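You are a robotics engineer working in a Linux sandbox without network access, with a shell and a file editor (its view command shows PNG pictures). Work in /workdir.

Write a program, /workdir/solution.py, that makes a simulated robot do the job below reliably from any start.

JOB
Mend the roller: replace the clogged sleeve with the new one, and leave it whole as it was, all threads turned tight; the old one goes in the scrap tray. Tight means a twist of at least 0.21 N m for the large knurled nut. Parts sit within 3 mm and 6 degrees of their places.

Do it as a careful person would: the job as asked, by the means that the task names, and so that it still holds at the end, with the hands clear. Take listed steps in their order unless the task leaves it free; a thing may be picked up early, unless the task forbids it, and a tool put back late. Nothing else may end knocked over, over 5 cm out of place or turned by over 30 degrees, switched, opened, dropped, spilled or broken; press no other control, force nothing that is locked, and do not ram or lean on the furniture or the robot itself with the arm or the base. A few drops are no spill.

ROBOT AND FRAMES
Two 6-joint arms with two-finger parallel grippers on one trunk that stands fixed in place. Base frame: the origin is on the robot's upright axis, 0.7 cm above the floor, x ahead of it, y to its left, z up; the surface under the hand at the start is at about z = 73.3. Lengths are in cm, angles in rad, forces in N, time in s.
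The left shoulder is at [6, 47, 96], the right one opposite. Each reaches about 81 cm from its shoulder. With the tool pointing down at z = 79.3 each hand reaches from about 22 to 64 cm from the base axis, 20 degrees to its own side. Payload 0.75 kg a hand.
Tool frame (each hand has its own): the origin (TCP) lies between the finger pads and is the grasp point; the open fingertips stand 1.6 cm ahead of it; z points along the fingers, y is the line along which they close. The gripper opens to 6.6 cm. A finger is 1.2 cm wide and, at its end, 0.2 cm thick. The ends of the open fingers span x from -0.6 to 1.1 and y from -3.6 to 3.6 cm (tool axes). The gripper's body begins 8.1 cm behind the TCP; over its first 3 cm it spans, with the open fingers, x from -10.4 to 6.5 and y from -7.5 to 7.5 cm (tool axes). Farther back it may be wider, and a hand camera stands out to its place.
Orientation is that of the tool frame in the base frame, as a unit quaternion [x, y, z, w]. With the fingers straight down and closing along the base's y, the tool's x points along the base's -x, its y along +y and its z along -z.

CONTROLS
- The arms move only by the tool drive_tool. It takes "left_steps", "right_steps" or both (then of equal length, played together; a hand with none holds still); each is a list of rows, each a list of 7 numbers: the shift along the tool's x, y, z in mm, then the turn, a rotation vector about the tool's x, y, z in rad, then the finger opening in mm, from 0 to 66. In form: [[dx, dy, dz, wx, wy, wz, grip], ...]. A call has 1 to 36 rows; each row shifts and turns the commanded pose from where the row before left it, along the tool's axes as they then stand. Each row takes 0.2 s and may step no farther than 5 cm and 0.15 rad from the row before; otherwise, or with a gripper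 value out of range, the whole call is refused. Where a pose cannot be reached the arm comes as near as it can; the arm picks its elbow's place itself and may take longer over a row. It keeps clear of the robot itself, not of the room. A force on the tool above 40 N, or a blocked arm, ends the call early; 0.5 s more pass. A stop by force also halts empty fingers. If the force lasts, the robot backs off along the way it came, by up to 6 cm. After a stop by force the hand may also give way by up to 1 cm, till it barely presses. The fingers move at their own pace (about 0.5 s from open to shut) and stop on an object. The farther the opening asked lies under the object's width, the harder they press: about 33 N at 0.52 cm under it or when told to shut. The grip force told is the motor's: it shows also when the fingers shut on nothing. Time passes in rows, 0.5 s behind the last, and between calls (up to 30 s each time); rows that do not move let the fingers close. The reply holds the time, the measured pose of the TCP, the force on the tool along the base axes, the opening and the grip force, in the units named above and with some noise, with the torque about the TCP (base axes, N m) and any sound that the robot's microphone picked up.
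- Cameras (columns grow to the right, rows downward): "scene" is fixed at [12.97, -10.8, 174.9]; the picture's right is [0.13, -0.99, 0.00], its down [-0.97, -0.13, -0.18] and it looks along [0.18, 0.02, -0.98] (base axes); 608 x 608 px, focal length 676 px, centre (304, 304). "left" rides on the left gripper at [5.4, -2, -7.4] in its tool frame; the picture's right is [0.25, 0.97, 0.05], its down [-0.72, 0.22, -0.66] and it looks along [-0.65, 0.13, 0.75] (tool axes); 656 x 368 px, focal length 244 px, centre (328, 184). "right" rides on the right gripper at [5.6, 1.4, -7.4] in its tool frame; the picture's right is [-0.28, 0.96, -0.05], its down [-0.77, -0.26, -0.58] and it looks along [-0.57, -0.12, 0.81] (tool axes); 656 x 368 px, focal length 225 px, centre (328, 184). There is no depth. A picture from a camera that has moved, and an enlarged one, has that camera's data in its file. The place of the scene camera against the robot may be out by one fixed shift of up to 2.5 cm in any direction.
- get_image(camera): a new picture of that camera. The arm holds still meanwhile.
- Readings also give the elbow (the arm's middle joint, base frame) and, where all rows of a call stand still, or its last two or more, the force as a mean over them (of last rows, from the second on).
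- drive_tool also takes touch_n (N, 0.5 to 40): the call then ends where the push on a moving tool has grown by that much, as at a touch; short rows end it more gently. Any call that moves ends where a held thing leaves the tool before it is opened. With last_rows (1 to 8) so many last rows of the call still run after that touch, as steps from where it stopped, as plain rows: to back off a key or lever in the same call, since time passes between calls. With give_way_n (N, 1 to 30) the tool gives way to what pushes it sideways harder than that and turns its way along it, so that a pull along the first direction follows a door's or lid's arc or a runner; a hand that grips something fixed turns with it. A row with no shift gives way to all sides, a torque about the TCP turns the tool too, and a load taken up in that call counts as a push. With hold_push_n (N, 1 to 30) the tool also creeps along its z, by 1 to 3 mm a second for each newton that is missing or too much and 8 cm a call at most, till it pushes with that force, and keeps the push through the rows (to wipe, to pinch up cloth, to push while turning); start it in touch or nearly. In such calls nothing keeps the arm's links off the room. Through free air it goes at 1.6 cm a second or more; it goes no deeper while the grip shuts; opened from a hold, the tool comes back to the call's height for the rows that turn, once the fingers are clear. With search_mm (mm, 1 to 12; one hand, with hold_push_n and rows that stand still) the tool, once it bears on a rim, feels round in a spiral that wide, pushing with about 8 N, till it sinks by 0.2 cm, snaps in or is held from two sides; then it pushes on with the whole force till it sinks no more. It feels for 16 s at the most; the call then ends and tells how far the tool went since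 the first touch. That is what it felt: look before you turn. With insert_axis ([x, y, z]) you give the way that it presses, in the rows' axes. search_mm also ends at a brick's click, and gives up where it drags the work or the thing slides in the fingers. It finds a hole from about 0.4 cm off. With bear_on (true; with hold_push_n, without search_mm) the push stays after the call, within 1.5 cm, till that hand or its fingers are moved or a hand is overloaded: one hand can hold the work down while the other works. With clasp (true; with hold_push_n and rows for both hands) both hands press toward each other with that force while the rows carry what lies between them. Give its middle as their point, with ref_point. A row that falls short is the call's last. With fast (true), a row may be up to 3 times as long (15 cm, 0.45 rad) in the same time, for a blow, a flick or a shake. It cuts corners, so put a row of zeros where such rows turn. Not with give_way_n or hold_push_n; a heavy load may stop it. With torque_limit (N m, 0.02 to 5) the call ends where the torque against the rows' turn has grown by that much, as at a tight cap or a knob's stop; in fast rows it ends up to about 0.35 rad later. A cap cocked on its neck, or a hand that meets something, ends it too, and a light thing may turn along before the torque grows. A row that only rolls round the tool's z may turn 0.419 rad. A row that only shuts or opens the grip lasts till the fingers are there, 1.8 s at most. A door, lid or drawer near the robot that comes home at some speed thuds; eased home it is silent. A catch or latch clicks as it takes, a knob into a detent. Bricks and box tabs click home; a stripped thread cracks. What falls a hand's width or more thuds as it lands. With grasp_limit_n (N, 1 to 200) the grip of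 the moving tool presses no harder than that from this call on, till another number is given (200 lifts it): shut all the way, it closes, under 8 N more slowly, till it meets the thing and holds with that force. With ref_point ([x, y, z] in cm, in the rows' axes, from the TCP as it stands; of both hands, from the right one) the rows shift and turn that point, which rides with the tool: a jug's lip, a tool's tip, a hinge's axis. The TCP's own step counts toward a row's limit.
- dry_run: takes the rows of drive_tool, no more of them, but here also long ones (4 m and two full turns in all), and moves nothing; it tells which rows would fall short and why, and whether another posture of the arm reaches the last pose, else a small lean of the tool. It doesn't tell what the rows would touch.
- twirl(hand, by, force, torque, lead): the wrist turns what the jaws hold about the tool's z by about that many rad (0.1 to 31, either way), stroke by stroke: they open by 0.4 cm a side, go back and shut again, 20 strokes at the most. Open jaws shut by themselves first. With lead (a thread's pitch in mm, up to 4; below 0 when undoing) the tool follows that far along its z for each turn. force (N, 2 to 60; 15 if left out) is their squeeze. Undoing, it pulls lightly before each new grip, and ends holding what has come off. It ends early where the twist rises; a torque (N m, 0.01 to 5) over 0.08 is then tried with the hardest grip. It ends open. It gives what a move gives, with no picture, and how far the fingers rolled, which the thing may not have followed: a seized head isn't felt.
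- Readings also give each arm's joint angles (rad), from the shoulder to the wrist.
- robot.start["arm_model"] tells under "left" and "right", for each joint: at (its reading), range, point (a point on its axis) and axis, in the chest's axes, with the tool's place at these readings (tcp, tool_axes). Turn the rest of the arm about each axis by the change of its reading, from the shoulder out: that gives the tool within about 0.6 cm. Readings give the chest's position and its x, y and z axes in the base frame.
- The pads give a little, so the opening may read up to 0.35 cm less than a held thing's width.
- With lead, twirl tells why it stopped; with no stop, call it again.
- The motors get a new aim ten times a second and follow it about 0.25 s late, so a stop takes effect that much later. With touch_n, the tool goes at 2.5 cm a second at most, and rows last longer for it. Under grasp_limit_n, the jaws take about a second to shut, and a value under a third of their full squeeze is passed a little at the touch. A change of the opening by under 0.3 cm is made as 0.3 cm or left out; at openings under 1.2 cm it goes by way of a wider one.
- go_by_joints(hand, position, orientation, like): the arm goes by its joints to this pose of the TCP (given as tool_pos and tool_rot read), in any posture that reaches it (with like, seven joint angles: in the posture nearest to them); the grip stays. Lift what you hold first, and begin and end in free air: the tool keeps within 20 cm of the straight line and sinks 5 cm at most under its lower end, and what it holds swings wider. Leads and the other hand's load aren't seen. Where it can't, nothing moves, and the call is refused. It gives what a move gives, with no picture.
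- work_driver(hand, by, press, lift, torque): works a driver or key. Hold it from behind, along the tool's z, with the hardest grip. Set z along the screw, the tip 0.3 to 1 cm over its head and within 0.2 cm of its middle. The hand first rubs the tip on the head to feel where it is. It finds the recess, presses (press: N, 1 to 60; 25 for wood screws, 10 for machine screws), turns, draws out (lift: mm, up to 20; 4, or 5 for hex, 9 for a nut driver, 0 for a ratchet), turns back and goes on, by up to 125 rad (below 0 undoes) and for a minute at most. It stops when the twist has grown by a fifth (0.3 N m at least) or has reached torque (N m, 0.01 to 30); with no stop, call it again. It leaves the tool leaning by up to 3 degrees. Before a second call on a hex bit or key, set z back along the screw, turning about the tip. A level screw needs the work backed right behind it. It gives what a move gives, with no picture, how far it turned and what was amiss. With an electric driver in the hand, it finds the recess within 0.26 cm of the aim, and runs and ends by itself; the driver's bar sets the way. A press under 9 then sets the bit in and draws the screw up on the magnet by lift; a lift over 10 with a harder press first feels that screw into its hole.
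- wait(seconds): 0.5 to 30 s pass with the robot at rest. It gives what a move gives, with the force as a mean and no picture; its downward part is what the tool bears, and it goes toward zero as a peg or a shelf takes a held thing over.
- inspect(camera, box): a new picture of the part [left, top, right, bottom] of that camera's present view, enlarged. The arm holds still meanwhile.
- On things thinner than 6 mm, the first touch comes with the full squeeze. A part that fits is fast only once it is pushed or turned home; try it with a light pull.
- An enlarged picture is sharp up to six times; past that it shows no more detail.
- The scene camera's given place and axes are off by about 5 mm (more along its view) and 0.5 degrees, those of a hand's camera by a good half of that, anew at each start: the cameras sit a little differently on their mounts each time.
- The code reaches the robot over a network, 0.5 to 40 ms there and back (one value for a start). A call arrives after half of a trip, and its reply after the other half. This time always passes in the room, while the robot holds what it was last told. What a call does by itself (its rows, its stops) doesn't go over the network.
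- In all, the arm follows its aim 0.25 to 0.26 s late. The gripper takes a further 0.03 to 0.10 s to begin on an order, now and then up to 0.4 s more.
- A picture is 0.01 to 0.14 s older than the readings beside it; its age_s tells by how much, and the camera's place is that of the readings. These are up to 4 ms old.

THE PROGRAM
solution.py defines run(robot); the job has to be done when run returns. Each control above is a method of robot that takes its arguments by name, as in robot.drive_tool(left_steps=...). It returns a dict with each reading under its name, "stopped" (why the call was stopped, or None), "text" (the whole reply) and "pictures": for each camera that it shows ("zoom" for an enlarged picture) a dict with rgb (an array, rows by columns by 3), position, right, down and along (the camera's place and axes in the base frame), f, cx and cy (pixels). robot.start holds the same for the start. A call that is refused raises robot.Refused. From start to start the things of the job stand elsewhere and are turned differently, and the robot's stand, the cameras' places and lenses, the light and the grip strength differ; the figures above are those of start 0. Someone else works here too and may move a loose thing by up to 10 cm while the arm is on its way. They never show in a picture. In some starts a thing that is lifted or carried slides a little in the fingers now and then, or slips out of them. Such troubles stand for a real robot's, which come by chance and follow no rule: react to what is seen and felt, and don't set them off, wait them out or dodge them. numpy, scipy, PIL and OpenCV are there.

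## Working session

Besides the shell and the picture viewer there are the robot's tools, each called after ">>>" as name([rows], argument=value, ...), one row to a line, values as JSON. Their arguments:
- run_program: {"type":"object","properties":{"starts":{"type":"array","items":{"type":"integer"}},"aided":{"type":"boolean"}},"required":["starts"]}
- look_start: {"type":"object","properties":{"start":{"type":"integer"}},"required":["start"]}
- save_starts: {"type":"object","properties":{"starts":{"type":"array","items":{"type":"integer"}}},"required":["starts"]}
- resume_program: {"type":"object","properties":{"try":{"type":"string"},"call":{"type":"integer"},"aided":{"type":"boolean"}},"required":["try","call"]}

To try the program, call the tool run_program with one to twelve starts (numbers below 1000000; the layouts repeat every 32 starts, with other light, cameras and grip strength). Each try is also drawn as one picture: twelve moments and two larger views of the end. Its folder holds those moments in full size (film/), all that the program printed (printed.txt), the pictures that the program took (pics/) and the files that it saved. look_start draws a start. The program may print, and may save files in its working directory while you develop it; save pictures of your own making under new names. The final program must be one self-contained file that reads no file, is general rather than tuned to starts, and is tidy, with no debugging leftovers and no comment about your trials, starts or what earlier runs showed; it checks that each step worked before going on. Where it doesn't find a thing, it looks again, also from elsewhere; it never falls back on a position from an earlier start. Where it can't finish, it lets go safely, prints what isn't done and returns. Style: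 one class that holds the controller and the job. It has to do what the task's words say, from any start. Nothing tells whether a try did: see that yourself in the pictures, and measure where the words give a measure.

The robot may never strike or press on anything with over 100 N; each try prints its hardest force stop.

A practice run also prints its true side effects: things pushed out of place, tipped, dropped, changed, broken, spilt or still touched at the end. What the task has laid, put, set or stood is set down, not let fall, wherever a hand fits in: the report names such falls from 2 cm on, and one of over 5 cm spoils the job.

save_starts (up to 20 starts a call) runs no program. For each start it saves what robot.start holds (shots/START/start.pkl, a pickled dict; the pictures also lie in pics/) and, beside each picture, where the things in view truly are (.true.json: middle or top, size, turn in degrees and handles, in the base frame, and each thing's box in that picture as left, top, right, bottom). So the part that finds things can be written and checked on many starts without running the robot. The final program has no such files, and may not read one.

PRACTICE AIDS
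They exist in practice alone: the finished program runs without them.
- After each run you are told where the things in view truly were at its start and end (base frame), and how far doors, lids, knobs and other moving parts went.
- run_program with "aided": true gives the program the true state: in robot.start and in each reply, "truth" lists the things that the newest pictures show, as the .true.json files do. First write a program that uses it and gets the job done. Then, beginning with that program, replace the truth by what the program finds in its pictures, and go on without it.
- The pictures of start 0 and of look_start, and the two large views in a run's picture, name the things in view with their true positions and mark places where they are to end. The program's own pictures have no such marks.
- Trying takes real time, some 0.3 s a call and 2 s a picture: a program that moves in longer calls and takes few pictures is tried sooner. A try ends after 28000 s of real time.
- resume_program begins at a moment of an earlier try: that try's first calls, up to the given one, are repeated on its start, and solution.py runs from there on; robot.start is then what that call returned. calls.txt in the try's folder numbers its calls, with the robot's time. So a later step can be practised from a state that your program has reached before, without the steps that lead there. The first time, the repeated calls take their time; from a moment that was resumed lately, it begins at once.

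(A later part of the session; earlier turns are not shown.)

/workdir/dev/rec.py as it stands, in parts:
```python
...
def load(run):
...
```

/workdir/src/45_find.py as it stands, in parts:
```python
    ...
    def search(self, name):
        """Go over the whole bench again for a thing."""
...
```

```bash
cd /workdir && cat src/45_find.py
```

```text
    # ------------------------------------------------------------------ finding things

    def likeness(self, views, name, height):
        """Map of how much the pictures show a thing's hue at a height."""
        total, count = np.zeros(MAP_SHAPE, np.float32), np.full(MAP_SHAPE, 0.5, np.float32)
        for view in views:
            picture, shown = self.from_above(view, height)
            level = np.log(picture + np.float32(6))
            total += shown * np.exp(-(length(level[..., ::2] - level[..., 1:2] - HUES[name]) / 0.35) ** 2)
            count += shown
        return total / count

    def blobs(self, likeness, radius, count):
        """The spots on the board's level where a map stands out most against its surroundings."""
        inner, outer = (cv2.blur(likeness, (int(width * radius / MAP_CELL),) * 2) for width in (1.7, 3.2))
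        contrast = inner - 0.8 * outer
        for _ in range(count):
            cell = cv2.minMaxLoc(contrast)[3]
            cv2.circle(contrast, cell, int((1 + radius) / MAP_CELL), -1, -1)
            yield self.map_points(np.array(cell, float), self.board)

    def best_guess(self, views, guesses, reaches, **freedom):
        """Fit each guess, a list of bodies, roughly, and the better ones finely. Returns merit and bodies."""
        guesses = sorted(guesses, key=lambda bodies: -self.fit(views, bodies, reaches[:1], **freedom))[:4]
        return max(((self.fit(views, bodies, reaches, **freedom), bodies) for bodies in guesses),
                   key=lambda each: each[0])

    def accept(self, merit, bodies, least):
        """Take over fitted poses if the fit is good enough."""
        if merit >= least:
            for body in bodies:
                vars(self.things.setdefault(body.name, body)).update(vars(body))
        return merit >= least

    def find_frame(self, views):
        likeness = self.likeness(views, "disc", self.board + 16) + self.likeness(views, "old sleeve", self.board + 9)
        guesses = [[make_body(name, spot + ROUND[name][2] * UP) for name in ["axle", "lower disc", *self.stack]]
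                   for spot in self.blobs(likeness, 2.4, 3)]
        merit, roller = self.best_guess(views, guesses, (1.5, 0.8, 0.5), shift=0.6, scale=0.04)
        scale = roller[0].size[2]
        base = roller[0].foot - ROUND["axle"][2] * scale * UP
        guesses = [[make_body("plate", base, scale, about(2, yaw))] for yaw in np.arange(0, 6.2, 0.2)]
        plate = self.best_guess(views, guesses, (2.5, 1.0, 0.5), shift=0.0, spin=0.1 * UP)[1]
        return self.accept(merit, roller + plate, 0.1)

    def find_tray(self, views):
        sizes = dict(scale=0.04, stretch=0.04)
        spots = self.blobs(self.likeness(views, "tray", self.board + 1), 6.0, 4)
        guesses = [[make_body("tray", spot, axes=about(2, yaw))] for spot in spots for yaw in np.arange(0, 3.1, 0.39)]
        rough = self.best_guess(views, guesses, (2.5, 1.2, 0.7), shift=(1, 1, 0), spin=0.2 * UP, **sizes)[1][0]
        guesses = [[make_body("tray", rough.foot + [x, y, 0], axes=about(2, yaw) @ rough.axes)]
                   for x, y, yaw in product(range(-2, 3), range(-2, 3), (0, np.pi / 2))]
        return self.accept(*self.best_guess(views, guesses, (1.1, 0.7, 0.7), shift=(0.5, 0.5, 0.1), spin=0.02 * UP,
                                            **sizes), 0.15)

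    def find_sleeve(self, views):
        name = "new sleeve"
        likeness = sum(self.likeness(views, name, self.board + height) for height in (3, 8))
        guesses = [[make_body(name, spot, self.things["axle"].size[2])] for spot in self.blobs(likeness, 2.7, 3)]
        return self.accept(*self.best_guess(views, guesses, (2.0, 0.8, 0.5), shift=(1, 1, 0.3)), 0.15)

    def find_spots(self, views):
        """Places on the bare board, where parts can be set down."""
        pictures, shown = map(np.array, zip(*(self.from_above(view, self.board) for view in views)))
        pictures[shown == 0] = 255
        median = np.take_along_axis(np.sort(pictures, 0), shown.sum(0, int)[None, ..., None] // 2, 0)[0]
        level = cv2.GaussianBlur(np.log(median + 10.0), (0, 0), 2)
        points = self.map_points(np.dstack(np.indices(MAP_SHAPE, float)[::-1]), self.board)
        gaps = distance(self.things["plate"], points)
        change = level - np.median(level[(gaps > 2) & (gaps < 7)], 0)
        shade = change.mean(-1)
        bare = (np.abs(shade) < 0.25) & (length(change - shade[..., None]) < 0.08)
        room = cv2.distanceTransform(bare.astype(np.uint8), cv2.DIST_L2, 5) * MAP_CELL
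        self.spots = points[::13, ::13][((room > 3) & (gaps < 16))[::13, ::13]]

    def look_over(self):
        """Calibrate the arms and find the things of the job."""
        self.use(None)
        self.things = {}
        self.overview = views = self.survey(4.0 if self.overview else 0.0)
        self.calibrate(views)
        self.board = self.table + BOARD_THICKNESS
        if not (self.find_frame(views) and self.find_sleeve(views) and self.find_tray(views)):
            raise RuntimeError("the roller, the new sleeve and the tray are not all in sight")
        self.board = self.things["plate"].foot[2]
        self.find_spots(views)
        if not len(self.spots):
            raise RuntimeError("there is no free place on the board")

    # ------------------------------------------------------------------ close looks

    def frame(self):
        return [self.things[name] for name in ["axle", "lower disc", "plate", *self.stack]]

    def seat(self, name):
        """Where a part's foot belongs, and how far it rises to be clear of the axle."""
        axle = self.things["axle"]
        height = (ROUND[name][2] - ROUND["axle"][2]) * axle.size[2]
        return axle.foot + height * UP, extent(axle)[1] - height + 1.2

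    def track(self, views, bodies, least=0.18, **freedom):
        """Fit bodies that are about where they were thought to be."""
        tries = [[copy(body) for body in bodies] for _ in range(3)]
        merits = [self.fit(views, each, (reach, 0.3, 0.2), **freedom) for each, reach in zip(tries, (1.4, 0.8, 0.4))]
        return self.accept(max(merits), tries[np.argmax(merits)], least)

    def observe(self, arm, part):
        """Look closely at a part or at the frame that it sits on."""
        radius, height = extent(part)
        view = self.snap(arm, part.foot + 0.8 * height * part.axes[:, 2], radius + 3)
        if part.name in self.stack and part.name != "nut":
            found = self.track([view], self.frame(), 0.13, shift=0.4)
        else:
            found = self.track([view], [part], shift=0.4, spin=0.1 * (abs(part.axes[2, 2]) < 0.9))
        if not found:
            raise RuntimeError(f"the {part.name} is not where it was")
        if part.name in self.stack:
            for body in self.frame():
                body.foot = np.r_[part.foot[:2], body.foot[2]]

    def check_hold(self, arm):
        """See how the load sits in the fingers."""
        part = arm.load
        view = self.snap(arm, middle(part), length(extent(part)) + 1.5)
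        position, axes = view.tool
        if not self.track([view], [part], 0.15, shift=(0.3, 0.02, 0.5), spin=(0, 0.08, 0), axes=axes):
            raise RuntimeError(f"the {part.name} sits askew in the fingers")
        arm.hold = (part.foot - position) @ axes, axes.T @ part.axes

    # ------------------------------------------------------------------ looking again

    def revisit(self, view, *zoom):
        """Take a new picture from where an earlier one was taken."""
        self.use(view.arm)
        self.travel(view.arm, self.true_angles(view.arm, view.q))
        return self.snap(view.arm, *zoom)

    def in_turn(self, views):
        return sorted(views, key=lambda view: (view.arm is not self.active, view.arm.name))

    def look_at(self, name, point, radius):
        """Enlarged pictures of a place, from the three overview postures that have it in plainest sight."""
        ring = point + 0.6 * radius * about(2, np.arange(8) * np.pi / 4)[..., 0]
        others = [body for body in self.things.values() if body.name != name and distance(body, point) > 0.5]

        def hindrance(view):
            pixels = project(view, ring[None]).clip(-9, 9999).astype(np.float32)
            shown = cv2.remap(self.open_pixels(view, 0.04), pixels, None, cv2.INTER_NEAREST)[0] > 0
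            for body in others:
                shown &= distance(body, np.linspace(ring, view.place, 30)).min(0) > 0
            return length(point - view.place) / 60 - shown.mean()

        return [self.revisit(view, point, radius) for view in self.in_turn(sorted(self.overview, key=hindrance)[:3])]

    def changes(self, earlier, views):
        """Map of how much the bench differs from what earlier pictures from the same postures show."""
        total, count = np.zeros(MAP_SHAPE, np.float32), np.full(MAP_SHAPE, 1.0, np.float32)
        for pair in zip(earlier, views):
            (before, shown), (after, still_shown) = (self.from_above(view, self.board + 0.5) for view in pair)
            change = length(cv2.GaussianBlur(np.log((after + 12.0) / (before + 12.0)), (0, 0), 2))
            total += shown * still_shown * np.tanh(2 * change)
            count += shown * still_shown
        return total / count

    def resting_poses(self, part, spot):
        """A part standing, upside down and lying in all directions at a spot."""
        radius, height = extent(part)
        alike_ends = part.profile[0, 0] == part.profile[-1, 0]
        poses = [(0.0, 0.0), (np.pi * (not alike_ends), 0.0)]
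        poses += product([np.pi / 2], 1.77 + np.arange(0, 3.1 if alike_ends else 6.2, 0.39))
        poses += product([1.0] if part.name in ("disc", "nut") else [], np.arange(0, 6.2, 0.52))
        for tilt, yaw in poses:
            axes = about(2, yaw) @ about(1, tilt)
            centre = spot + max(radius * np.sin(tilt), height / 2 * abs(np.cos(tilt))) * UP
            yield make_body(part.name, centre - height / 2 * axes[:, 2], part.size[2], axes)

    def recognise(self, part, spot):
        """See whether a part rests near a spot, and how."""
        radius, height = extent(part)
        views = self.look_at(part.name, spot + height / 3 * UP, radius + 2 + height / 3)
        guesses = [[body] for body in self.resting_poses(part, spot)]
        merit, (body,) = self.best_guess(views, guesses, (0.8 + height / 5, 0.6, 0.4), shift=(0.8, 0.8, 0.4), spin=0.1)
        if stands(body):
            body.axes = np.eye(3)
        return self.accept(merit, [body], 0.17)

    def is_in_place(self, name):
        """See whether a thing is where it is thought to be."""
        body = self.things[name]
        if name == "tray":
            views = self.look_at(name, body.foot + UP, 10)
            return self.accept(*self.best_guess(views, [[copy(body)]], (1.2, 0.7), shift=(0.5, 0.5, 0.1)), 0.15)
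        if name == "axle":
            views = self.look_at(name, body.foot + (10 if self.stack else 3) * UP, 9)
            guesses = [[copy(each) for each in self.frame()]]
            return self.accept(*self.best_guess(views, guesses, (1.2, 0.6, 0.4), shift=(0.5, 0.5, 0.1)), 0.12)
        return self.recognise(body, np.r_[middle(body)[:2], self.board])

    def is_on_axle(self, name):
        """See whether a part has slid down the axle."""
        part = self.things[name]
        seat, axle = self.seat(name)[0], self.things["axle"]
        if name == "old sleeve" and self.stack or distance(axle, middle(part)) > 12:
            return False
        guess = make_body(name, seat, part.size[2])
        views = self.look_at(name, middle(guess), 3 + extent(part)[1] / 2)
        return self.accept(*self.best_guess(views, [[guess]], (1.0, 0.6, 0.4), shift=(0.1, 0.1, 0.3)), 0.17)

    def search(self, name):
        """Go over the whole bench again for a thing."""
        earlier = self.in_turn(self.overview)
        views = [self.revisit(view) for view in earlier]
        if name in ("axle", "tray"):
            return self.find_tray(views) if name == "tray" else self.find_frame(views)
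        part, changes = self.things[name], self.changes(earlier, views)
        points = self.map_points(np.dstack(np.indices(MAP_SHAPE, float)[::-1]), self.board + 1)
        for body in self.things.values():
            if body.profile is not None and body.name not in self.doubtful:
                changes[distance(body, points) < 0.7] = 0
        return any(self.recognise(part, spot) for spot in self.blobs(changes, length(extent(part)) / 3 + 0.5, 6))

    def locate(self, name):
        """Make sure of a thing's place."""
        if name in GRIPS and self.is_on_axle(name):
            self.stack.append(name)
        elif not self.is_in_place(name) and not self.search(name):
            raise RuntimeError(f"the {name} is nowhere in sight")
        self.doubtful.remove(name)
```

```bash
cd /workdir && cat src/60_job.py
```

```text
    # ------------------------------------------------------------------ handling parts

    def use(self, arm):
        """Only one arm is over the board at a time."""
        if self.active and self.active is not arm:
            self.travel(self.active, self.rest_pose(self.active))
        self.active = arm

    def approach(self, arm, part, hold, rise):
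        """Bring the open fingers in front of a part and look at it. Returns the tool's axes in the part's."""
        self.part = part
        self.use(arm)
        self.open_fingers(arm, 6.6)
        _, position, axes = self.stance(arm, part, hold, part.foot, rise, part.axes)
        self.travel(arm, self.inverse(arm, position - self.stand_off(part) * axes[:, 2], axes))
        axes = part.axes.T @ axes
        self.observe(arm, part)
        return axes

    def grip(self, arm, part, hold, rise):
        """Close in on a part and take hold of it. Returns the tool's pose."""
        relative = self.approach(arm, part, hold, rise)
        axes = part.axes @ relative
        self.settle(arm, part.foot - axes @ hold[0] - (self.stand_off(part) - 2) * axes[:, 2], axes, 0.15)
        self.observe(arm, part)
        axes = part.axes @ relative
        position = part.foot - axes @ hold[0]
        arm.opening = 10 * self.gape(part)
        for height in (0.6, 0.3, 0.25, 0.2):
            self.settle(arm, position + height * UP, axes)
            if self.press(arm, position, axes, 5) > (-0.12 if part.name == "disc" else -0.4):
                break
        self.shut_fingers(arm, part)
        arm.load, arm.hold = part, ((part.foot - self.pose(arm)[0]) @ axes * [1, 0, 1], hold[1])
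        return position, axes

    def draw_off(self, arm, position, axes, rise):
        """Pull the held part off the axle. Where the frame comes along with the cap, a quick tug parts them."""
        name = arm.load.name
        left = self.press(arm, position + 1.2 * UP, axes, 30 if name == "cap" else 15)
        if name == "cap" and arm.force[2] < -14:
            self.steer(arm, position, axes, 10, step=0.1)
            self.steer(arm, position + 0.3 * UP, axes, 32)
            left = self.press(arm, position + 1.2 * UP, axes, 5)
        if left > 0.4 or arm.force[2] < -14:
            self.steer(arm, position, axes, step=0.1)
            if name == "nut":
                self.nut = "on its thread"
            raise RuntimeError(f"the {name} does not come off")
        self.stack.pop()
        if self.press(arm, position + rise * UP, axes, 12.5, step=0.3 + rise / 12) > 0.7:
            raise RuntimeError(f"the {name} catches on the axle")

    def whereabouts(self, part):
        """A part's foot, how far it has to rise from there, and its axes."""
        return part.foot, self.seat(part.name)[1] if part.name in self.stack else 4.0, part.axes

    def fetch(self, part, end):
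        """Pick up a part for a place; where no grip suits both, by way of a stop on the board."""
        if self.choose_grip(part, [self.whereabouts(part), end])[0] > 12:
            self.park(part.name)
        return self.pick_up(part, end)

    def pick_up(self, part, *ends):
        """Take a part off the axle or the board, with a grip that also suits the other places given."""
        rise = self.whereabouts(part)[1]
        strain, arm, hold = self.choose_grip(part, [self.whereabouts(part), *ends])
        if strain > 60:
            raise RuntimeError(f"no hand can get at the {part.name}")
        position, axes = self.grip(arm, part, hold, rise)
        if part.name in self.stack:
            self.draw_off(arm, position, axes, rise)
        else:
            self.steer(arm, position + rise * UP, axes, step=0.7)
        self.check_hold(arm)
        return arm

    def hover(self, arm, foot, rise):
        """Carry the load upright to a height over a place."""
        _, position, axes = self.stance(arm, arm.load, arm.hold, foot, rise)
        self.travel(arm, self.inverse(arm, position + rise * UP, axes))

    def upright(self, arm, foot):
        """The tool's pose that holds the load upright with its foot at a place."""
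        axes = Rotation.align_vectors(UP, arm.load.axes[:, 2])[0].as_matrix() @ self.pose(arm)[1]
        return foot - axes @ arm.hold[0], axes

    def back_off(self, arm, part):
        """Open the fingers and draw them away from a part."""
        self.open_fingers(arm, max(self.gape(part), arm.width + 0.8))
        position, axes = self.pose(arm)
        self.steer(arm, position - self.stand_off(part) * axes[:, 2], axes, step=0.7)
        self.open_fingers(arm, 6.6)

    def lower(self, arm, foot, leeway):
        """Lower the load till it stands, within leeway of the expected height, and let go of it."""
        part = arm.load
        position, axes = self.upright(arm, foot)
        self.settle(arm, position + leeway * UP, axes, 0.2)
        if not 0.3 < self.press(arm, position - (leeway + 0.3) * UP, axes, 7.5) < 2 * leeway:
            self.spots = self.spots[length(self.spots - foot) > 2.5]
            raise RuntimeError(f"there is no level place under the {part.name}")
        self.back_off(arm, part)
        part.axes = np.eye(3)

    def set_down(self, arm, foot):
        part = arm.load
        self.hover(arm, foot, 4.5)
        self.check_hold(arm)
        self.lower(arm, foot, 1.6)
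        self.observe(arm, part)

    def feel_down(self, arm, seat, rise):
        """Lower the load along the axle. Where it catches, try again where the hole most likely is."""
        name = arm.load.name
        play, step = (0.25, 0.8) if "sleeve" in name else (0.11, 0.4)
        holes = 1.3 * play * self.random.normal(size=(500, 3)) * [1, 1, 0]
        odds, offset, left = np.ones(len(holes)), np.zeros(3), rise - 1.2
        position, axes = self.upright(arm, seat)
        for _ in range(7):
            self.settle(arm, position + offset + (left + 0.5) * UP, axes, 0.06)
            left = self.press(arm, position + offset - 0.5 * UP, axes, 7.5, step) - 0.5
            if name != "nut" and 0.3 < left < rise - 2:
                left = self.press(arm, position + offset - 0.5 * UP, axes, 15) - 0.5
            if left < {"nut": 1.6, "cap": 0.5}.get(name, 0.8):
                return True
            odds[length((self.pose(arm)[0] - position - holes)[:, :2]) < play] *= 0.1
            offset = holes[np.argmax(odds @ (length(holes[:, None] - holes) < play))]
            self.press(arm, position + (left + 0.5) * UP, axes, 12.5)
        self.press(arm, position + rise * UP, axes, 12.5, 0.3 + rise / 12)
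        return False

    def comes_up(self, arm):
        """Try with a light pull whether the gripped part is loose."""
        position, axes = self.pose(arm)
        left = self.press(arm, position + 0.6 * UP, axes, 5)
        self.steer(arm, position, axes)
        return left < 0.2

    def push_home(self, arm):
        """Press the cap on, harder and harder, till it snaps."""
        position, axes = self.pose(arm)
        for force in np.arange(7.5, 33, 2.5):
            if any("snap" in sound for sound in self.sounds):
                return
            self.steer(arm, position - 0.2 * UP, axes, -force)
        if self.comes_up(arm):
            raise RuntimeError("the cap does not snap on")

    # ------------------------------------------------------------------ the nut

    def nut_pose(self, arm, roll):
        """The tool around the nut, as upright as the arm's reach allows."""
        nut = self.things["nut"]
        for lean in np.arange(0, 0.25, 0.01):
            hold = self.hold_of(nut, lean, roll, 0.0)
            axes = about(2, self.heading(arm, nut.foot)) @ hold[1].T
            position = nut.foot - axes @ hold[0]
            if length(position - arm.tool * axes[:, 2] - arm.shoulder) < REACH:
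                break
        return position, axes

    def nut_gap(self):
        return self.things["nut"].foot[2] - self.seat("nut")[0][2]

    def roll(self, arm, angle, **options):
        """Turn the tool about its own axis. Returns the twist against that turn."""
        position, axes = arm.sent
        angles = np.linspace(0, angle, 2 + int(abs(angle) / 0.145))[1:]
        self.play(arm, [(position, axes @ spin) for spin in about(2, angles)], **options)
        return -np.sign(angle) * arm.twist

    def reach_nut(self):
        nut = self.things["nut"]
        arm = min(self.arms, key=lambda each: length(nut.foot - each.shoulder))
        self.approach(arm, nut, self.hold_of(nut, 0.3), 0)
        self.settle(arm, *self.nut_pose(arm, 0), 0.3)
        return arm, nut

    def wind_back(self, arm, roll):
        """Turn the open fingers to where a stroke begins and centre them on the nut."""
        nut = self.things["nut"]
        self.open_fingers(arm, self.gape(nut))
        self.roll(arm, roll - arm.q[5])
        self.observe(arm, nut)
        self.settle(arm, *self.nut_pose(arm, self.true_angles(arm, arm.q)[5]), 0.06)

    def leave_nut(self, arm):
        nut = self.things["nut"]
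        self.open_fingers(arm, self.gape(nut))
        self.roll(arm, -arm.q[5])
        _, position, axes = self.stance(arm, nut, self.hold_of(nut, 0.3), nut.foot, 0)
        self.steer(arm, position - self.stand_off(nut) * axes[:, 2], axes)

    def unscrew(self):
        """Turn the nut off its thread, with the hardest grip till it is seen to rise."""
        arm, nut = self.reach_nut()
        gaps = []
        for _ in range(16):
            self.wind_back(arm, 2.6)
            gaps.append(self.nut_gap())
            self.shut_fingers(arm, nut, 12 if gaps[-1] > gaps[0] + 0.06 else 200)
            self.roll(arm, -5.2)
            nut.foot = nut.foot + PITCH * 5.2 / (2 * np.pi) * UP
            if self.nut_gap() > 0.45:
                self.shut_fingers(arm, nut)
                if self.comes_up(arm):
                    self.nut = "free"
                    return self.leave_nut(arm)
        raise RuntimeError("the nut does not come off its thread")

    def twist_home(self, arm, idle):
        """Make one stroke in small steps and stop where the nut is tight. Returns whether it is."""
        twist, firm = 0.26, 0
        while arm.q[5] < 2.6:
            before = arm.q[5]
            twist = self.roll(arm, np.clip(0.8 * (0.35 - twist), 0.05, 0.22)) - idle
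            firm += twist > 0.27
            if twist > 0.35 or firm > 3:
                return True
            if arm.q[5] - before < 0.005:
                break
        return False

    def screw_on(self):
        """Run the nut down with a light grip, and turn it tight with the hardest."""
        arm, nut = self.reach_nut()
        self.nut = "on its thread"
        idle = np.median([self.roll(arm, 0.1) for _ in range(7)])
        for _ in range(20):
            self.wind_back(arm, -2.6)
            if self.nut_gap() > 0.35:
                self.shut_fingers(arm, nut, 12)
                self.roll(arm, 5.2, torque_limit=0.1)
                continue
            self.shut_fingers(arm, nut)
            if self.twist_home(arm, idle):
                self.nut = "tight"
                return self.leave_nut(arm)
        raise RuntimeError("the nut does not turn tight")

    # ------------------------------------------------------------------ the job

    def measure_roller(self):
        """Find the roller's size by close looks from three sides."""
        cap = self.things["cap"]
        _, arm, hold = self.choose_grip(cap, [(cap.foot, 0)])
        self.approach(arm, cap, hold, 0)
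        views = []
        for angle in (-2.1, 2.1, 0.0):
            self.roll(arm, angle - arm.q[5])
            views.append(self.snap(arm, self.things["bush"].foot, 5))
        if not self.track(views, self.frame(), 0.1, shift=0.3, scale=0.02):
            raise RuntimeError("the roller is not where it was")
        self.fit(views, [self.things["nut"]], (0.4, 0.2), shift=0.2 * UP)
        self.fit(views, self.frame(), (0.2, 0.15), shift=0.1, scale=0.01)
        self.things["new sleeve"].size = cap.size
        self.board = self.spots[:, 2] = self.things["plate"].foot[2]
        self.measured = True

    def park(self, name):
        """Stand a part on a free place of the board."""
        part = self.things[name]
        ends = [] if stands(part) else [(self.spots[self.crowding(part).argmin()], 4.5)]
        if ends and self.choose_grip(part, [self.whereabouts(part), *ends])[0] > 15:
            self.lay_ready(part)
        arm = self.pick_up(part, *ends)
        self.set_down(arm, self.choose_spot(arm))

    def lay_ready(self, part):
        """Lay a fallen part on its side with its top toward the arm, from where it can be stood up."""
        arm = self.pick_up(part)
        axes = self.hold_of(part, min(np.arcsin(arm.hold[1][2, 2]), 0.6), np.pi)[1]
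        radius, height = extent(part)
        arm.hold = arm.hold[0] + height / 2 * arm.hold[1][:, 2] - radius * axes[:, 2], axes
        spot = self.choose_spot(arm)
        self.hover(arm, spot, 4.5)
        self.lower(arm, spot, 1.6)
        if not self.is_in_place(part.name):
            raise RuntimeError(f"the {part.name} is not where it was laid")

    def strays(self):
        """Parts that are still needed and have fallen over or into the tray."""
        return [name for name in ORDER if name not in self.stack
                and (not stands(self.things[name]) or distance(self.things["tray"], middle(self.things[name])) < 0)]

    def is_scrapped(self):
        tray = self.things["tray"]
        place = (middle(self.things["old sleeve"]) - tray.foot) @ tray.axes
        return np.all(np.abs(place) < [5.5, 4.0, 6.8])

    def scrap(self):
        foot = self.things["tray"].foot + 0.45 * UP
        self.set_down(self.fetch(self.things["old sleeve"], (foot, 4.5)), foot)
        self.doubtful.append("tray")

    def put_on(self, name):
        part = self.things[name]
        arm = self.fetch(part, self.seat(name))
        seat, rise = self.seat(name)
        self.hover(arm, seat, rise + 1.5)
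        self.check_hold(arm)
        self.sounds = []
        for _ in range(3):
            self.settle(arm, *self.upright(arm, seat + (rise + 0.3) * UP), 0.3)
            if self.stack:
                self.track([self.snap(arm, seat + 2 * UP, 4.5)], self.frame(), 0.13, shift=(0.3, 0.3, 0.1))
            self.check_hold(arm)
            seat, rise = self.seat(name)
            if self.feel_down(arm, seat, rise):
                break
        else:
            raise RuntimeError(f"the {name} does not go on")
        if name == "cap":
            self.push_home(arm)
        self.back_off(arm, part)
        part.foot, part.axes = np.r_[seat[:2], (part.foot if name == "nut" else seat)[2]], np.eye(3)
        self.stack.append(name)
        self.observe(arm, part)
        self.fitted.append(name)

    def next_step(self):
        """Do the next thing that is left to do. Returns True when all is done."""
        if self.part:
            self.free_hand()
        elif not len(self.spots):
            self.look_over()
        elif self.doubtful:
            self.locate(self.doubtful[0])
        elif not self.measured:
            self.measure_roller()
        elif self.strays():
            self.park(self.strays()[0])
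        elif self.stack[-1:] == ["nut"] and not self.fitted and self.nut != "free":
            self.unscrew()
        elif "old sleeve" in self.stack[:-1]:
            self.park(self.stack[-1])
        elif not self.is_scrapped():
            self.scrap()
        elif "nut" in self.fitted and self.nut != "tight":
            self.screw_on()
        elif self.fitted != ORDER:
            self.put_on(ORDER[len(self.fitted)])
        else:
            self.use(None)
            return True
        self.part = None

    def free_hand(self):
        """After trouble: set down what is held, draw back, and note what has to be looked at again."""
        arm, part = self.active, self.part
        if arm.load and part.name not in self.stack:
            position, axes = self.pose(arm)
            seat, rise = self.seat(part.name)
            on_axle = length((part.foot - seat)[:2]) < 2.5
            self.press(arm, position + max((seat[2] + rise - part.foot[2]) * on_axle, 2) * UP, axes, 12.5, 1.0)
            spot = self.choose_spot(arm)
            self.hover(arm, spot, 4.5)
            self.lower(arm, spot, 3.0)
        else:
            self.back_off(arm, part)
        self.part = None
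        self.setbacks[part.name] += 1
        if self.stack[-1:] == [part.name] and part.name not in self.fitted:
            self.stack.pop()
        self.doubtful = ["axle", "tray"] + [part.name] * (part.name not in self.stack)

    def let_go(self):
        """Lower the load onto whatever lies under it and open the fingers."""
        arm = self.active
        position, axes = self.pose(arm)
        if arm.load:
            self.press(arm, np.r_[position[:2], self.table], axes, 5, 0.6)
        self.back_off(arm, self.part)

    def attempt(self, action, *arguments):
        """Run an action and tell of trouble. Returns its result, or None."""
        try:
            return action(*arguments)
        except (RuntimeError, ValueError, cv2.error, self.robot.Refused) as trouble:
            print(f"Trouble: {trouble}.")
            self.troubles += 1

    def mend(self):
        for _ in range(120):
            if self.attempt(self.next_step):
                return print("The roller is mended, and the old sleeve is in the scrap tray.")
            if self.troubles > 11:
                break
        for _ in range(3):
            if self.part:
                self.attempt(self.free_hand)
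        if self.part:
            self.attempt(self.let_go)
        self.attempt(self.use, None)
        undone = [f"fit the {name}" for name in ORDER[len(self.fitted):]] + ["tighten the nut"] * (self.nut != "tight")
        undone += ["scrap the old sleeve"] * (not self.measured or not self.is_scrapped())
        print("Not done:", ", ".join(undone) or "draw the hands back")


def run(robot):
    RollerMender(robot).mend()
```

```bash
cd /workdir && cat dev/build.sh dev/ed.py dev/spy.py dev/jm.py dev/jd.py dev/off.py dev/rs.py dev/t3.py; ls runs | tail -40
```

```text
cd /workdir; cat src/*.py > solution.py
if [ -n "$1" ]; then printf "\nimport sys;sys.path.insert(0,'/workdir/dev')\nfrom rec import *\ndef run(robot): harness(robot,job)\n" >> solution.py; cat $1 >> solution.py; fi
def sub(f,a,b):
    import glob
    f=glob.glob(f'/workdir/src/{f}*')[0] if '/' not in f else f
    s=open(f).read();assert s.count(a)==1,(f,a[:80],s.count(a));open(f,'w').write(s.replace(a,b))
import numpy as np,pickle,copy,types,os
def short(x):
    if isinstance(x,types.SimpleNamespace):return getattr(x,'name','view')
    if isinstance(x,np.ndarray):return str(x.round(2)) if x.ndim==1 and len(x)<7 else ''
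    if isinstance(x,(float,np.floating)):return '%.2f'%x
    if isinstance(x,(list,tuple)):return '('+' '.join(filter(None,map(short,x[:3])))+')'
    if isinstance(x,dict):return str(x.get('stopped') or '')
    return '' if x is None else str(x)
def install(G,r):
    C=G['RollerMender'];depth=[0];r.fits=[];r.states={}
    def wrap(n,head=False,extra=None):
        if not hasattr(C,n):return
        f=getattr(C,n)
        def g(m,*a,**k):
            i=len(r.log);A=' '.join(filter(None,map(short,a)));pad=' '*depth[0]
            if head:print(f'{pad}>{n} {A} #{i} t{r.t}')
            pre=extra and extra(m,*a,**k)
            depth[0]+=1
            try:o=f(m,*a,**k)
            except Exception as e:print(f'{pad}{n} RAISED {e}');r.so.write(f'{n}: {e} #{len(r.log)-1}\n'*(depth[0]==1));isinstance(e,RuntimeError) or __import__('traceback').print_exc(file=__import__('sys').stdout);raise
            finally:depth[0]-=1
            if not head:print(f'{pad}{n} {A} ={short(o)} #{i}+{len(r.log)-i}',pre() if pre else '')
            return o
        setattr(C,n,g)
    for n in 'look_over measure_roller park scrap put_on unscrew screw_on twist_home free_hand locate search recognise is_on_axle lay_ready push_home'.split():wrap(n,True)
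    def pos(m,arm,p,axes,*a,**k):return lambda:'e%s F%s w%.2f'%(((m.pose(arm)[0]-p)*10).round(1),arm.force.round(0),arm.width)
    wrap('settle',extra=pos);wrap('press',extra=pos)
    wrap('shut_fingers',extra=lambda m,arm,*a:lambda:'w%.2f %.0fN'%(arm.width,arm.squeeze))
    wrap('roll',extra=lambda m,arm,*a,**k:lambda:'q%.2f T%.2f w%.2f'%(arm.q[5],arm.twist,arm.width))
    def hold(m,arm,*a,**k):
        h=arm.hold;return lambda:'d%s tilt%s'%(((arm.hold[0]-h[0])*10).round(1),np.degrees(G['turn_vector'](arm.hold[1]@h[1].T)).round(1))
    wrap('check_hold',extra=hold)
    def acc(m,merit,bodies,*a,**k):
        b=bodies[0];o=m.things.get(b.name);s='d%s'%((b.foot-o.foot)*10).round(1) if o else str(b.foot)
        return lambda:s+' s%.3f'%b.size[2]
    wrap('accept',extra=acc)
    for n in 'choose_grip choose_spot'.split():wrap(n)
    f=C.fit
    def fit(m,views,bodies,*a,**k):
        o=f(m,views,bodies,*a,**k)
        if len(views)<3 or len(a[0])>1 and len(views)<8:r.fits.append(dict(views=[getattr(v,'i',0) for v in views],bodies=[copy.copy(b) for b in bodies],things={n:copy.copy(b) for n,b in m.things.items()},merit=o))
        return o
    C.fit=fit
    sn=C.snap
    def snap(m,*a,**k):
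        v=sn(m,*a,**k);v.i=len(r.log)-1;r.cal=(m.table,[(x.flaws,x.camera_shift,x.camera_turn) for x in m.arms]);r.states[v.i]=dict(things={n:copy.copy(b) for n,b in m.things.items()},stack=list(m.stack),board=m.board,load=v.arm.load and v.arm.load.name);return v
    C.snap=snap
    r.keep={}
    def keep(m):
        r.keep[len(r.log)-1]=(r.t,pickle.dumps({k:v for k,v in vars(m).items() if k not in('robot','overview')}))
        r.keep['views']=[dict(vars(v),blurred={},arm=v.arm.name) for v in m.overview]
    ns=C.next_step
    def next_step(m):
        keep(m)
        try:return ns(m)
        except Exception:keep(m);raise
    C.next_step=next_step
def resume(m,r):
    import glob
    st=r.start
    for f in sorted(glob.glob('/workdir/runs/*/keep.pkl'))[::-1]:
        K=pickle.load(open(f,'rb'));V=K.pop('views',[])
        for i,(t,s) in K.items():
            if abs(t-st['t'])<25:
                v=pickle.loads(s)
                if all(np.abs(a.q-b.q).max()<0.01 for a,b in zip(v['arms'],m.arms)):vars(m).update(v);m.overview=[types.SimpleNamespace(**dict(w,arm=m.arms[w['arm']=='right'])) for w in V];print('resumed',f,i);return True
    raise SystemExit('no state')
def job(r):
    import spy
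    spy.install(globals(),r)
    m=RollerMender(r);m.mend();print('END',m.fitted==ORDER,m.troubles,file=r.so)
def job(r):
    """drop test: lets each part fall once in mid carry"""
    import spy
    C=RollerMender;hv=C.hover;done=set();rg=np.random.default_rng(int(abs(r.start['left_tool_pos'][0])*1000))
    def hover(m,arm,foot,rise):
        n=arm.load.name
        if n not in done:
            done.add(n);p,a=m.pose(arm);_,g,ga=m.stance(arm,arm.load,arm.hold,foot,rise)
            u=rg.uniform(.5,1);g=p+u*(g-p);g[2]=p[2];m.steer(arm,g,a)
            if u>.75:m.steer(arm,g-rg.uniform(0,.7)*(arm.load.foot[2]-m.board)*UP,a)
            print('DROP',n,arm.load.foot);arm.opening=66.;m.play(arm,[arm.sent]*4);arm.opening=0.;m.play(arm,[arm.sent]*4)
        hv(m,arm,foot,rise)
    C.hover=hover
    def stop(m,n):raise SystemExit
    C.put_on=stop
    spy.install(globals(),r)
    m=C(r);m.troubles=-10
    try:m.mend()
    except SystemExit:print('ALL PARKED',file=r.so)
import pickle,types,glob,sys,time
sys.path.insert(0,'/workdir/dev')
from rec import load
exec(compile(''.join(open(f).read() for f in sorted(glob.glob('/workdir/src/*.py'))),'/workdir/solution.py','exec'))
def truth(L,upto=None):
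    T={}
    for n,k,d in L[:upto]:
        for t in d.get('truth') or []:
            nm=t['name']
            if nm=='blue end disc' and t['tilt']<20 and 78.5<t['centre'][2]<82.5: nm='lower disc'
            T[nm]=t
    return T
def views(run):
    L=load(run);m=RollerMender(types.SimpleNamespace(start=L[0][2]));V=[]
    for i,(n,k,d) in enumerate(L):
        if 'left_tool_pos' in d:m.read(d)
        if n in('get_image','inspect') and k['camera']!='scene':
            V.append(m.make_view(m.arms[k['camera']=='right'],next(iter(d['pictures'].values()))));V[-1].i=i;V[-1].zoom=n=='inspect'
    return m,V,L
def mont(ims,cols,fn='/workdir/dev/m.png',sc=1):
    h=max(i.shape[0] for i in ims);w=max(i.shape[1] for i in ims);W=np.zeros((h*-(-len(ims)//cols),w*cols,3),np.uint8)
    for k,i in enumerate(ims): W[h*(k//cols):,w*(k%cols):][:i.shape[0],:i.shape[1]]=i if i.ndim==3 else i[...,None]
    cv2.imwrite(fn,cv2.resize(W,None,fx=sc,fy=sc,interpolation=cv2.INTER_AREA)[...,::-1])
def gam(im,g=.55): return (255*(im/255.)**g).astype(np.uint8)
def calibrated(r):
    m,V,L=views(r);m.table,A=pickle.load(open(f'/workdir/runs/{r}/cal.pkl','rb'))
    for a,x in zip(m.arms,A):a.flaws,a.camera_shift,a.camera_turn=x
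    m.locate_views(V);return m,V,L
def draw(m,v,bodies,size=300,g=.7,crop=True,pad=1.25):
    P=m.outline_in_sight(v,bodies)[0]
    if len(P)<10:return None
    p=project(v,P);c=(p.min(0)+p.max(0))/2;k=size/(np.ptp(p,axis=0).max()*pad+10)
    M=np.array([[k,0,size/2-k*c[0]],[0,k,size/2-k*c[1]]]);im=cv2.warpAffine(gam(v.rgb,g),M,(size,size),flags=cv2.INTER_CUBIC)
    for x,y in np.rint(p*k+M[:,2]).astype(int):im[y,x]=(0,255,0)
    return im
def state(r,i):
    L=pickle.load(open(f'/workdir/runs/{r}/log.pkl','rb'));m=RollerMender(types.SimpleNamespace(start=L[0][2]));K=pickle.load(open(f'/workdir/runs/{r}/keep.pkl','rb'));V=K.pop('views')
    vars(m).update(pickle.loads(K[min(K,key=lambda k:abs(k-i))][1]));m.overview=[types.SimpleNamespace(**dict(w,arm=m.arms[w['arm']=='right'])) for w in V];return m
np.set_printoptions(precision=2,suppress=True,linewidth=200)
def survey_of(r):
    L=pickle.load(open(f'/workdir/runs/{r}/log.pkl','rb'));m=RollerMender(types.SimpleNamespace(start=L[0][2]));V=[]
    F=sorted([f for f in glob.glob(f'/workdir/runs/{r}/pics/*.png') if not f.split('/')[-1].startswith('000')],key=lambda f:int(f.split('/')[-1].split('_')[0]))
    m.table,A=pickle.load(open(f'/workdir/runs/{r}/cal.pkl','rb'));m.board=m.table+.9
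    for a,x in zip(m.arms,A):a.flaws,a.camera_shift,a.camera_turn=x
    for i,(n,k,d) in enumerate(L[:70]):
        if 'left_tool_pos' in d:m.read(d)
        if n=='get_image' and len(V)<16:
            p=dict(next(iter(d['pictures'].values())),rgb=cv2.imread(F[len(V)])[...,::-1]);V.append(m.make_view(m.arms[k['camera']=='right'],p))
    m.overview=V;return m,V,truth(L,60)
# replay searches and recognitions of a run offline
exec(open('/workdir/dev/off.py').read())
import re
BOXES['plate']=BOXES['stand']
TN={'cap':'black tip cap','nut':'large knurled nut','bush':'steel bush','disc':'blue end disc','new sleeve':'new sleeve','old sleeve':'clogged sleeve'}
for d in sorted(sum((glob.glob(f'runs/{a}') for a in sys.argv[1:]),[])):
    r=d[5:];t=open(d+'/out.txt').read()
    if '>recognise' not in t:continue
    L=pickle.load(open(d+'/log.pkl','rb'));F=sorted([f for f in glob.glob(d+'/pics/*.png') if not f.split('/')[-1].startswith('000')],key=lambda f:int(f.split('/')[-1].split('_')[0]))
    I=[i for i,(n,k,x) in enumerate(L) if i for p in (x.get('pictures') or {})];file=dict(zip(I[::-1],F[::-1]))
    K=[k for k in pickle.load(open(d+'/keep.pkl','rb')) if k!='views']
    def pics(m,i,n):
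        V=[]
        for j in range(i,len(L)):
            nm,k,x=L[j]
            if 'left_tool_pos' in x:m.read(x)
            if nm in('get_image','inspect'):
                V.append(m.make_view(m.arms[k['camera']=='right'],dict(next(iter(x['pictures'].values())),rgb=cv2.imread(file[j])[...,::-1])))
                if len(V)==n:return V,truth(L,j+1)
    for kind,name,spot,i in re.findall(r'>(search|recognise) ([a-z ]+?) (\[.*\] )?#(\d+)',t)[:14]:
        i=int(i);m=state(r,max(k for k in K if k<i));part=m.things[name]
        V,T=pics(m,i,16 if kind=='search' else 3);c=np.array(T[TN[name]]['centre']);tilt=T[TN[name]]['tilt']
        off=m.things['axle'].foot[:2]-T['lower disc' if 'lower disc' in T else 'clogged sleeve']['centre'][:2];c[:2]+=off
        if kind=='search':
            earlier=[min((o for o in m.overview if o.arm is v.arm),key=lambda o:length(o.q-v.q)) for v in V];it=iter(V)
            m.in_turn=lambda x:earlier;m.revisit=lambda v:next(it);S=[];m.recognise=lambda p,s:S.append(s);m.search(name)
            print(r,i,'SEARCH',name,'z%.0f'%c[2],length((np.array(S)-c)[:,:2]).round(1))
        else:
            spot=np.array(spot.strip('[] ').split(),float);m.look_at=lambda *a:V;M=[];bg=m.best_guess
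            def rec(*a,**k):o=bg(*a,**k);M.append(o);return o
            m.best_guess=rec;ok=m.recognise(part,spot)
            print(r,i,name,'off %.1f tilt %d ->'%(length((spot-c)[:2]),tilt),ok,' | '.join('%.2f t%d e%.1f z%.1f'%(o[0],np.degrees(np.arccos(o[1][0].axes[2,2].clip(-1,1))),length((middle(o[1][0])-c)[:2]),middle(o[1][0])[2]-m.board) for o in M),flush=True)
exec(open('dev/off.py').read())
import json
def world(i):
    m=RollerMender(types.SimpleNamespace(start=pickle.load(open(f'shots/{i}/start.pkl','rb'))));T={}
    for f in glob.glob(f'shots/{i}/pics/*.true.json'):
        J=json.load(open(f));J=J if isinstance(J,list) else next(v for v in J.values() if isinstance(v,list))
        T.update({t['name']:t for t in J})
    c=lambda n:np.array(T[n]['centre']);m.board=T['paint roller frame']['foot_top_z'][0];s=T['paint roller frame']['size'][2]/20.5;b=np.r_[c('clogged sleeve')[:2],m.board];d=c('paint roller frame')-b
    B=[make_body(n,b+UP*ROUND[n][2]*s,s) for n in ROUND if n!='new sleeve']+[make_body('stand',b,s,about(2,np.arctan2(d[1],d[0]))),make_body('new sleeve',np.r_[c('new sleeve')[:2],m.board],s)]
    if 'scrap tray' in T:B.append(make_body('tray',np.r_[c('scrap tray')[:2],m.board],1,about(2,np.radians(T['scrap tray']['yaw']))))
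    m.things={x.name:x for x in B}
    for a in m.arms:a.q=m.rest_pose(a)
    return m,b,s
if __name__=='__main__':
  for i in map(int,sys.argv[1:]):
    m,b,s=world(i);tip=b[2]+20.5*s;o='%2d'%i
    for n in('cap','nut','bush','disc','old sleeve','new sleeve'):
        p=m.things[n];seat=b+UP*ROUND[n][2]*s;E=[(seat,tip+1.5-seat[2])]
        if n=='old sleeve' and 'tray' in m.things:E.append((m.things['tray'].foot+.45*UP,4))
        if n=='new sleeve':E.append((p.foot,4))
        R=min((sum(m.stance(a,p,m.hold_of(p,l,r),*e)[0] for e in E)+l*l*(1 if 'sl' in n else 4)+r/3,a.name[0],l,r) for a in m.arms for l in np.arange(0,1.35,.1) for r in(0,np.pi))
        o+=' | %s %.1f %s %.1f %d'%(n[:4],*R);del m.things[n]
    print(o,flush=True)
024_start61
025_start0
025_start15
025_start4
026_start0
026_start1
026_start10
026_start11
026_start2
026_start3
026_start4
026_start5
026_start6
026_start7
026_start8
026_start9
027_start0
027_start1
027_start3
027_start9
028_start0
028_start1
028_start10
028_start11
028_start2
028_start4
028_start5
028_start6
028_start7
028_start8
029_start6
029_start8
030_start12
030_start13
030_start14
030_start16
030_start17
030_start18
030_start19
030_start20
```

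```bash
cd /workdir && export OMP_NUM_THREADS=1 OPENBLAS_NUM_THREADS=1 && cat dev/rec.py && python3 - <<'E'
import glob,pickle,re,collections
C=collections.Counter()
for d in glob.glob('runs/02[789]*')+glob.glob('runs/030*'):
    try:L=pickle.load(open(d+'/log.pkl','rb'))
    except Exception as e:print(d,e);continue
    try:
        for n,k,x in L:
            if x.get('stopped'):C[(n,tuple(a for a in k if 'steps' not in a),re.sub(r'[-\d.]+','#',str(x['stopped']))[:150])]+=1
    except Exception as e:print(d,'fmt',e)
for k,v in C.most_common():print(v,k)
E
```

```text
import sys,pickle,time,traceback,numpy as np
np.set_printoptions(precision=2,suppress=True,linewidth=200)
class Rec:
    """wraps the robot, logs calls"""
    def __init__(s,robot):
        s._r=robot;s.start=robot.start;s.Refused=robot.Refused;s.log=[('start',{},robot.start)];s.truth={};s.note(robot.start)
    def note(s,d):
        if 't' in d:s.t=d['t']
        for t in d.get('truth') or []:
            n=t['name']
            if n=='blue end disc' and t['tilt']<20 and 78.5<t['centre'][2]<82.5: n='lower disc'
            s.truth[n]=dict(t,at=len(s.log))
    def __getattr__(s,n):
        f=getattr(s._r,n)
        def g(**k):
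            d=f(**k);s.log.append((n,k,d));s.note(d)
            ex=[l for l in d['text'].split('\n') if not l.startswith(('t:','left_','right_','chest','stops so far')) and 'joints allow' not in l]
            if ex and n not in('get_image','inspect'):print('      !',len(s.log)-1,d.get('t'),' | '.join(ex)[:260])
            return d
        return g
    def save(s):
        out=[]
        for i,(n,k,d) in enumerate(s.log):
            d=dict(d)
            if i and d.get('pictures'): d['pictures']={c:{a:b for a,b in p.items() if a!='rgb'} for c,p in d['pictures'].items()}
            out.append((n,k,d))
        pickle.dump(out,open('log.pkl','wb'))
        if 'cal' in vars(s):pickle.dump(s.cal,open('cal.pkl','wb'));pickle.dump((s.fits,s.states),open('fits.pkl','wb'));pickle.dump(s.keep,open('keep.pkl','wb'))
def harness(robot,job):
    so=sys.stdout;sys.stdout=open('out.txt','w',buffering=1);r=Rec(robot);r.so=so;t=time.time()
    try: job(r)
    except Exception: traceback.print_exc(file=sys.stdout);print('CRASH',file=so)
    finally: print('real %.0f s cpu %.0f rss %d'%(time.time()-t,time.process_time(),__import__('resource').getrusage(0).ru_maxrss/1024));r.save();sys.stdout=so
def load(run):
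    import glob,cv2
    d=glob.glob(f'/workdir/runs/{run}')[0]
    L=pickle.load(open(d+'/log.pkl','rb'))
    F=sorted([f for f in glob.glob(d+'/pics/*.png') if not f.split('/')[-1].startswith('000')],key=lambda f:int(f.split('/')[-1].split('_')[0]))
    P=[p for n,k,r in L[1:] for p in (r.get('pictures') or {}).values()]
    for p,f in zip(P[::-1],F[::-1]): p['rgb']=cv2.imread(f)[...,::-1].copy();p['file']=f
    return L
runs/027_start0 [Errno 2] No such file or directory: 'runs/027_start0/log.pkl'
runs/027_start1 [Errno 2] No such file or directory: 'runs/027_start1/log.pkl'
209 ('drive_tool', (), 'stopped in row # (left hand): the force on the tool passed its limit at # N (the readings are from after the stop); the commanded pose is now the meas')
```

```bash
cd /workdir && cat runs/02[6789]*/out.txt runs/030*/out.txt | grep '^      !' | sed 's/[-0-9.]\+/#/g' | cut -c1-220 | sort | uniq -c | sort -rn | head -30
```

```text
    208       ! # # stopped in row # (left hand): the force on the tool passed its limit at # N (the readings are from after the stop); the commanded pose is now the measured one
     34       ! # # heard: pop
     33       ! # # heard: thud
     10       ! # # heard: snap
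      7       ! # # left hand out of reach, approached as far as the arm can: row # (row #: the arm would meet the robot's body; short by # cm and # rad)
      7       ! # # left hand out of reach, approached as far as the arm can: row # (row #: joint # at its end (# is at the shoulder); short by # cm and # rad)
      4       ! # # stopped in row # (right hand): the held thing left the tool; the commanded pose is now the measured one
      3       ! # # stopped in row # (left hand): the held thing left the tool; the commanded pose is now the measured one
      2       ! # # right hand out of reach, approached as far as the arm can: row # (row #: joint # at its end (# is at the shoulder); short by # cm and # rad)
      1       ! # # stopped in row # (right hand): the torque grew by the amount asked; the commanded pose is now the measured one
      1       ! # # stopped in row # (left hand): the torque grew by the amount asked; the commanded pose is now the measured one
      1       ! # # left hand out of reach, approached as far as the arm can: row # (row #: joint # at its end (# is at the shoulder); short by # cm and # rad) | stopped in row # (left hand): the force on the tool passed its lim
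      1       ! # # heard: thud, thud
```

```bash
cd /workdir && grep -H -E 'held thing left|torque grew' runs/02[6789]*/out.txt runs/030*/out.txt | cut -c1-150; python3 - <<'E'
import glob,pickle,re,collections
for d in glob.glob('runs/026*')+glob.glob('runs/028*')+glob.glob('runs/030*'):
    try:
        L=pickle.load(open(d+'/log.pkl','rb'))
        for n,k,x in L:
            if re.search('held thing left|torque grew',x.get('text','')):print(d,x['stopped'],x['left_gripper_width'],x['right_gripper_width'])
    except Exception as e:print(d,'fmt',e)
E
```

```text
runs/026_start0/out.txt:      ! 802 1021.9 stopped in row 13 (right hand): the torque grew by the amount asked; the commanded pose is now the measured
runs/026_start0/out.txt: roll right 5.20 =stopped in row 13 (right hand): the torque grew by the amount asked; the commanded pose is now the measured 
runs/026_start0/out.txt:      ! 846 1057.4 stopped in row 1 (right hand): the held thing left the tool; the commanded pose is now the measured one
runs/026_start0/out.txt:  roll right 0.08 =stopped in row 1 (right hand): the held thing left the tool; the commanded pose is now the measured one #84
runs/026_start10/out.txt:      ! 865 1101.4 stopped in row 27 (left hand): the torque grew by the amount asked; the commanded pose is now the measured
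runs/026_start10/out.txt: roll left 5.20 =stopped in row 27 (left hand): the torque grew by the amount asked; the commanded pose is now the measured o
runs/026_start10/out.txt:      ! 909 1141.7 stopped in row 1 (left hand): the held thing left the tool; the commanded pose is now the measured one
runs/026_start10/out.txt:  roll left 0.08 =stopped in row 1 (left hand): the held thing left the tool; the commanded pose is now the measured one #909
runs/026_start4/out.txt:      ! 821 1094.4 stopped in row 36 (right hand): the held thing left the tool; the commanded pose is now the measured one
runs/026_start4/out.txt: roll right 5.20 =stopped in row 36 (right hand): the held thing left the tool; the commanded pose is now the measured one #82
runs/026_start4/out.txt:      ! 858 1132.2 stopped in row 1 (right hand): the held thing left the tool; the commanded pose is now the measured one
runs/026_start4/out.txt:  roll right 0.08 =stopped in row 1 (right hand): the held thing left the tool; the commanded pose is now the measured one #85
runs/026_start5/out.txt:      ! 946 1259.1 stopped in row 15 (left hand): the held thing left the tool; the commanded pose is now the measured one
runs/026_start5/out.txt: roll left 5.20 =stopped in row 15 (left hand): the held thing left the tool; the commanded pose is now the measured one #946+
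runs/026_start5/out.txt:      ! 982 1290.2 stopped in row 1 (left hand): the held thing left the tool; the commanded pose is now the measured one
runs/026_start5/out.txt:  roll left 0.08 =stopped in row 1 (left hand): the held thing left the tool; the commanded pose is now the measured one #982+
runs/026_start7/out.txt:      ! 1162 1343.0 stopped in row 15 (right hand): the held thing left the tool; the commanded pose is now the measured one
runs/026_start7/out.txt: roll right 5.20 =stopped in row 15 (right hand): the held thing left the tool; the commanded pose is now the measured one #11
runs/026_start0 stopped in row 13 (right hand): the torque grew by the amount asked; the commanded pose is now the measured one 6.59 2.59
runs/026_start0 stopped in row 1 (right hand): the held thing left the tool; the commanded pose is now the measured one 6.59 0.0
runs/026_start10 stopped in row 27 (left hand): the torque grew by the amount asked; the commanded pose is now the measured one 3.07 6.6
runs/026_start10 stopped in row 1 (left hand): the held thing left the tool; the commanded pose is now the measured one 0.0 6.6
runs/026_start4 stopped in row 36 (right hand): the held thing left the tool; the commanded pose is now the measured one 6.6 0.0
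runs/026_start4 stopped in row 1 (right hand): the held thing left the tool; the commanded pose is now the measured one 6.6 0.0
runs/026_start7 stopped in row 15 (right hand): the held thing left the tool; the commanded pose is now the measured one 6.6 0.06
runs/026_start5 stopped in row 15 (left hand): the held thing left the tool; the commanded pose is now the measured one 0.0 6.59
runs/026_start5 stopped in row 1 (left hand): the held thing left the tool; the commanded pose is now the measured one 0.0 6.59
```

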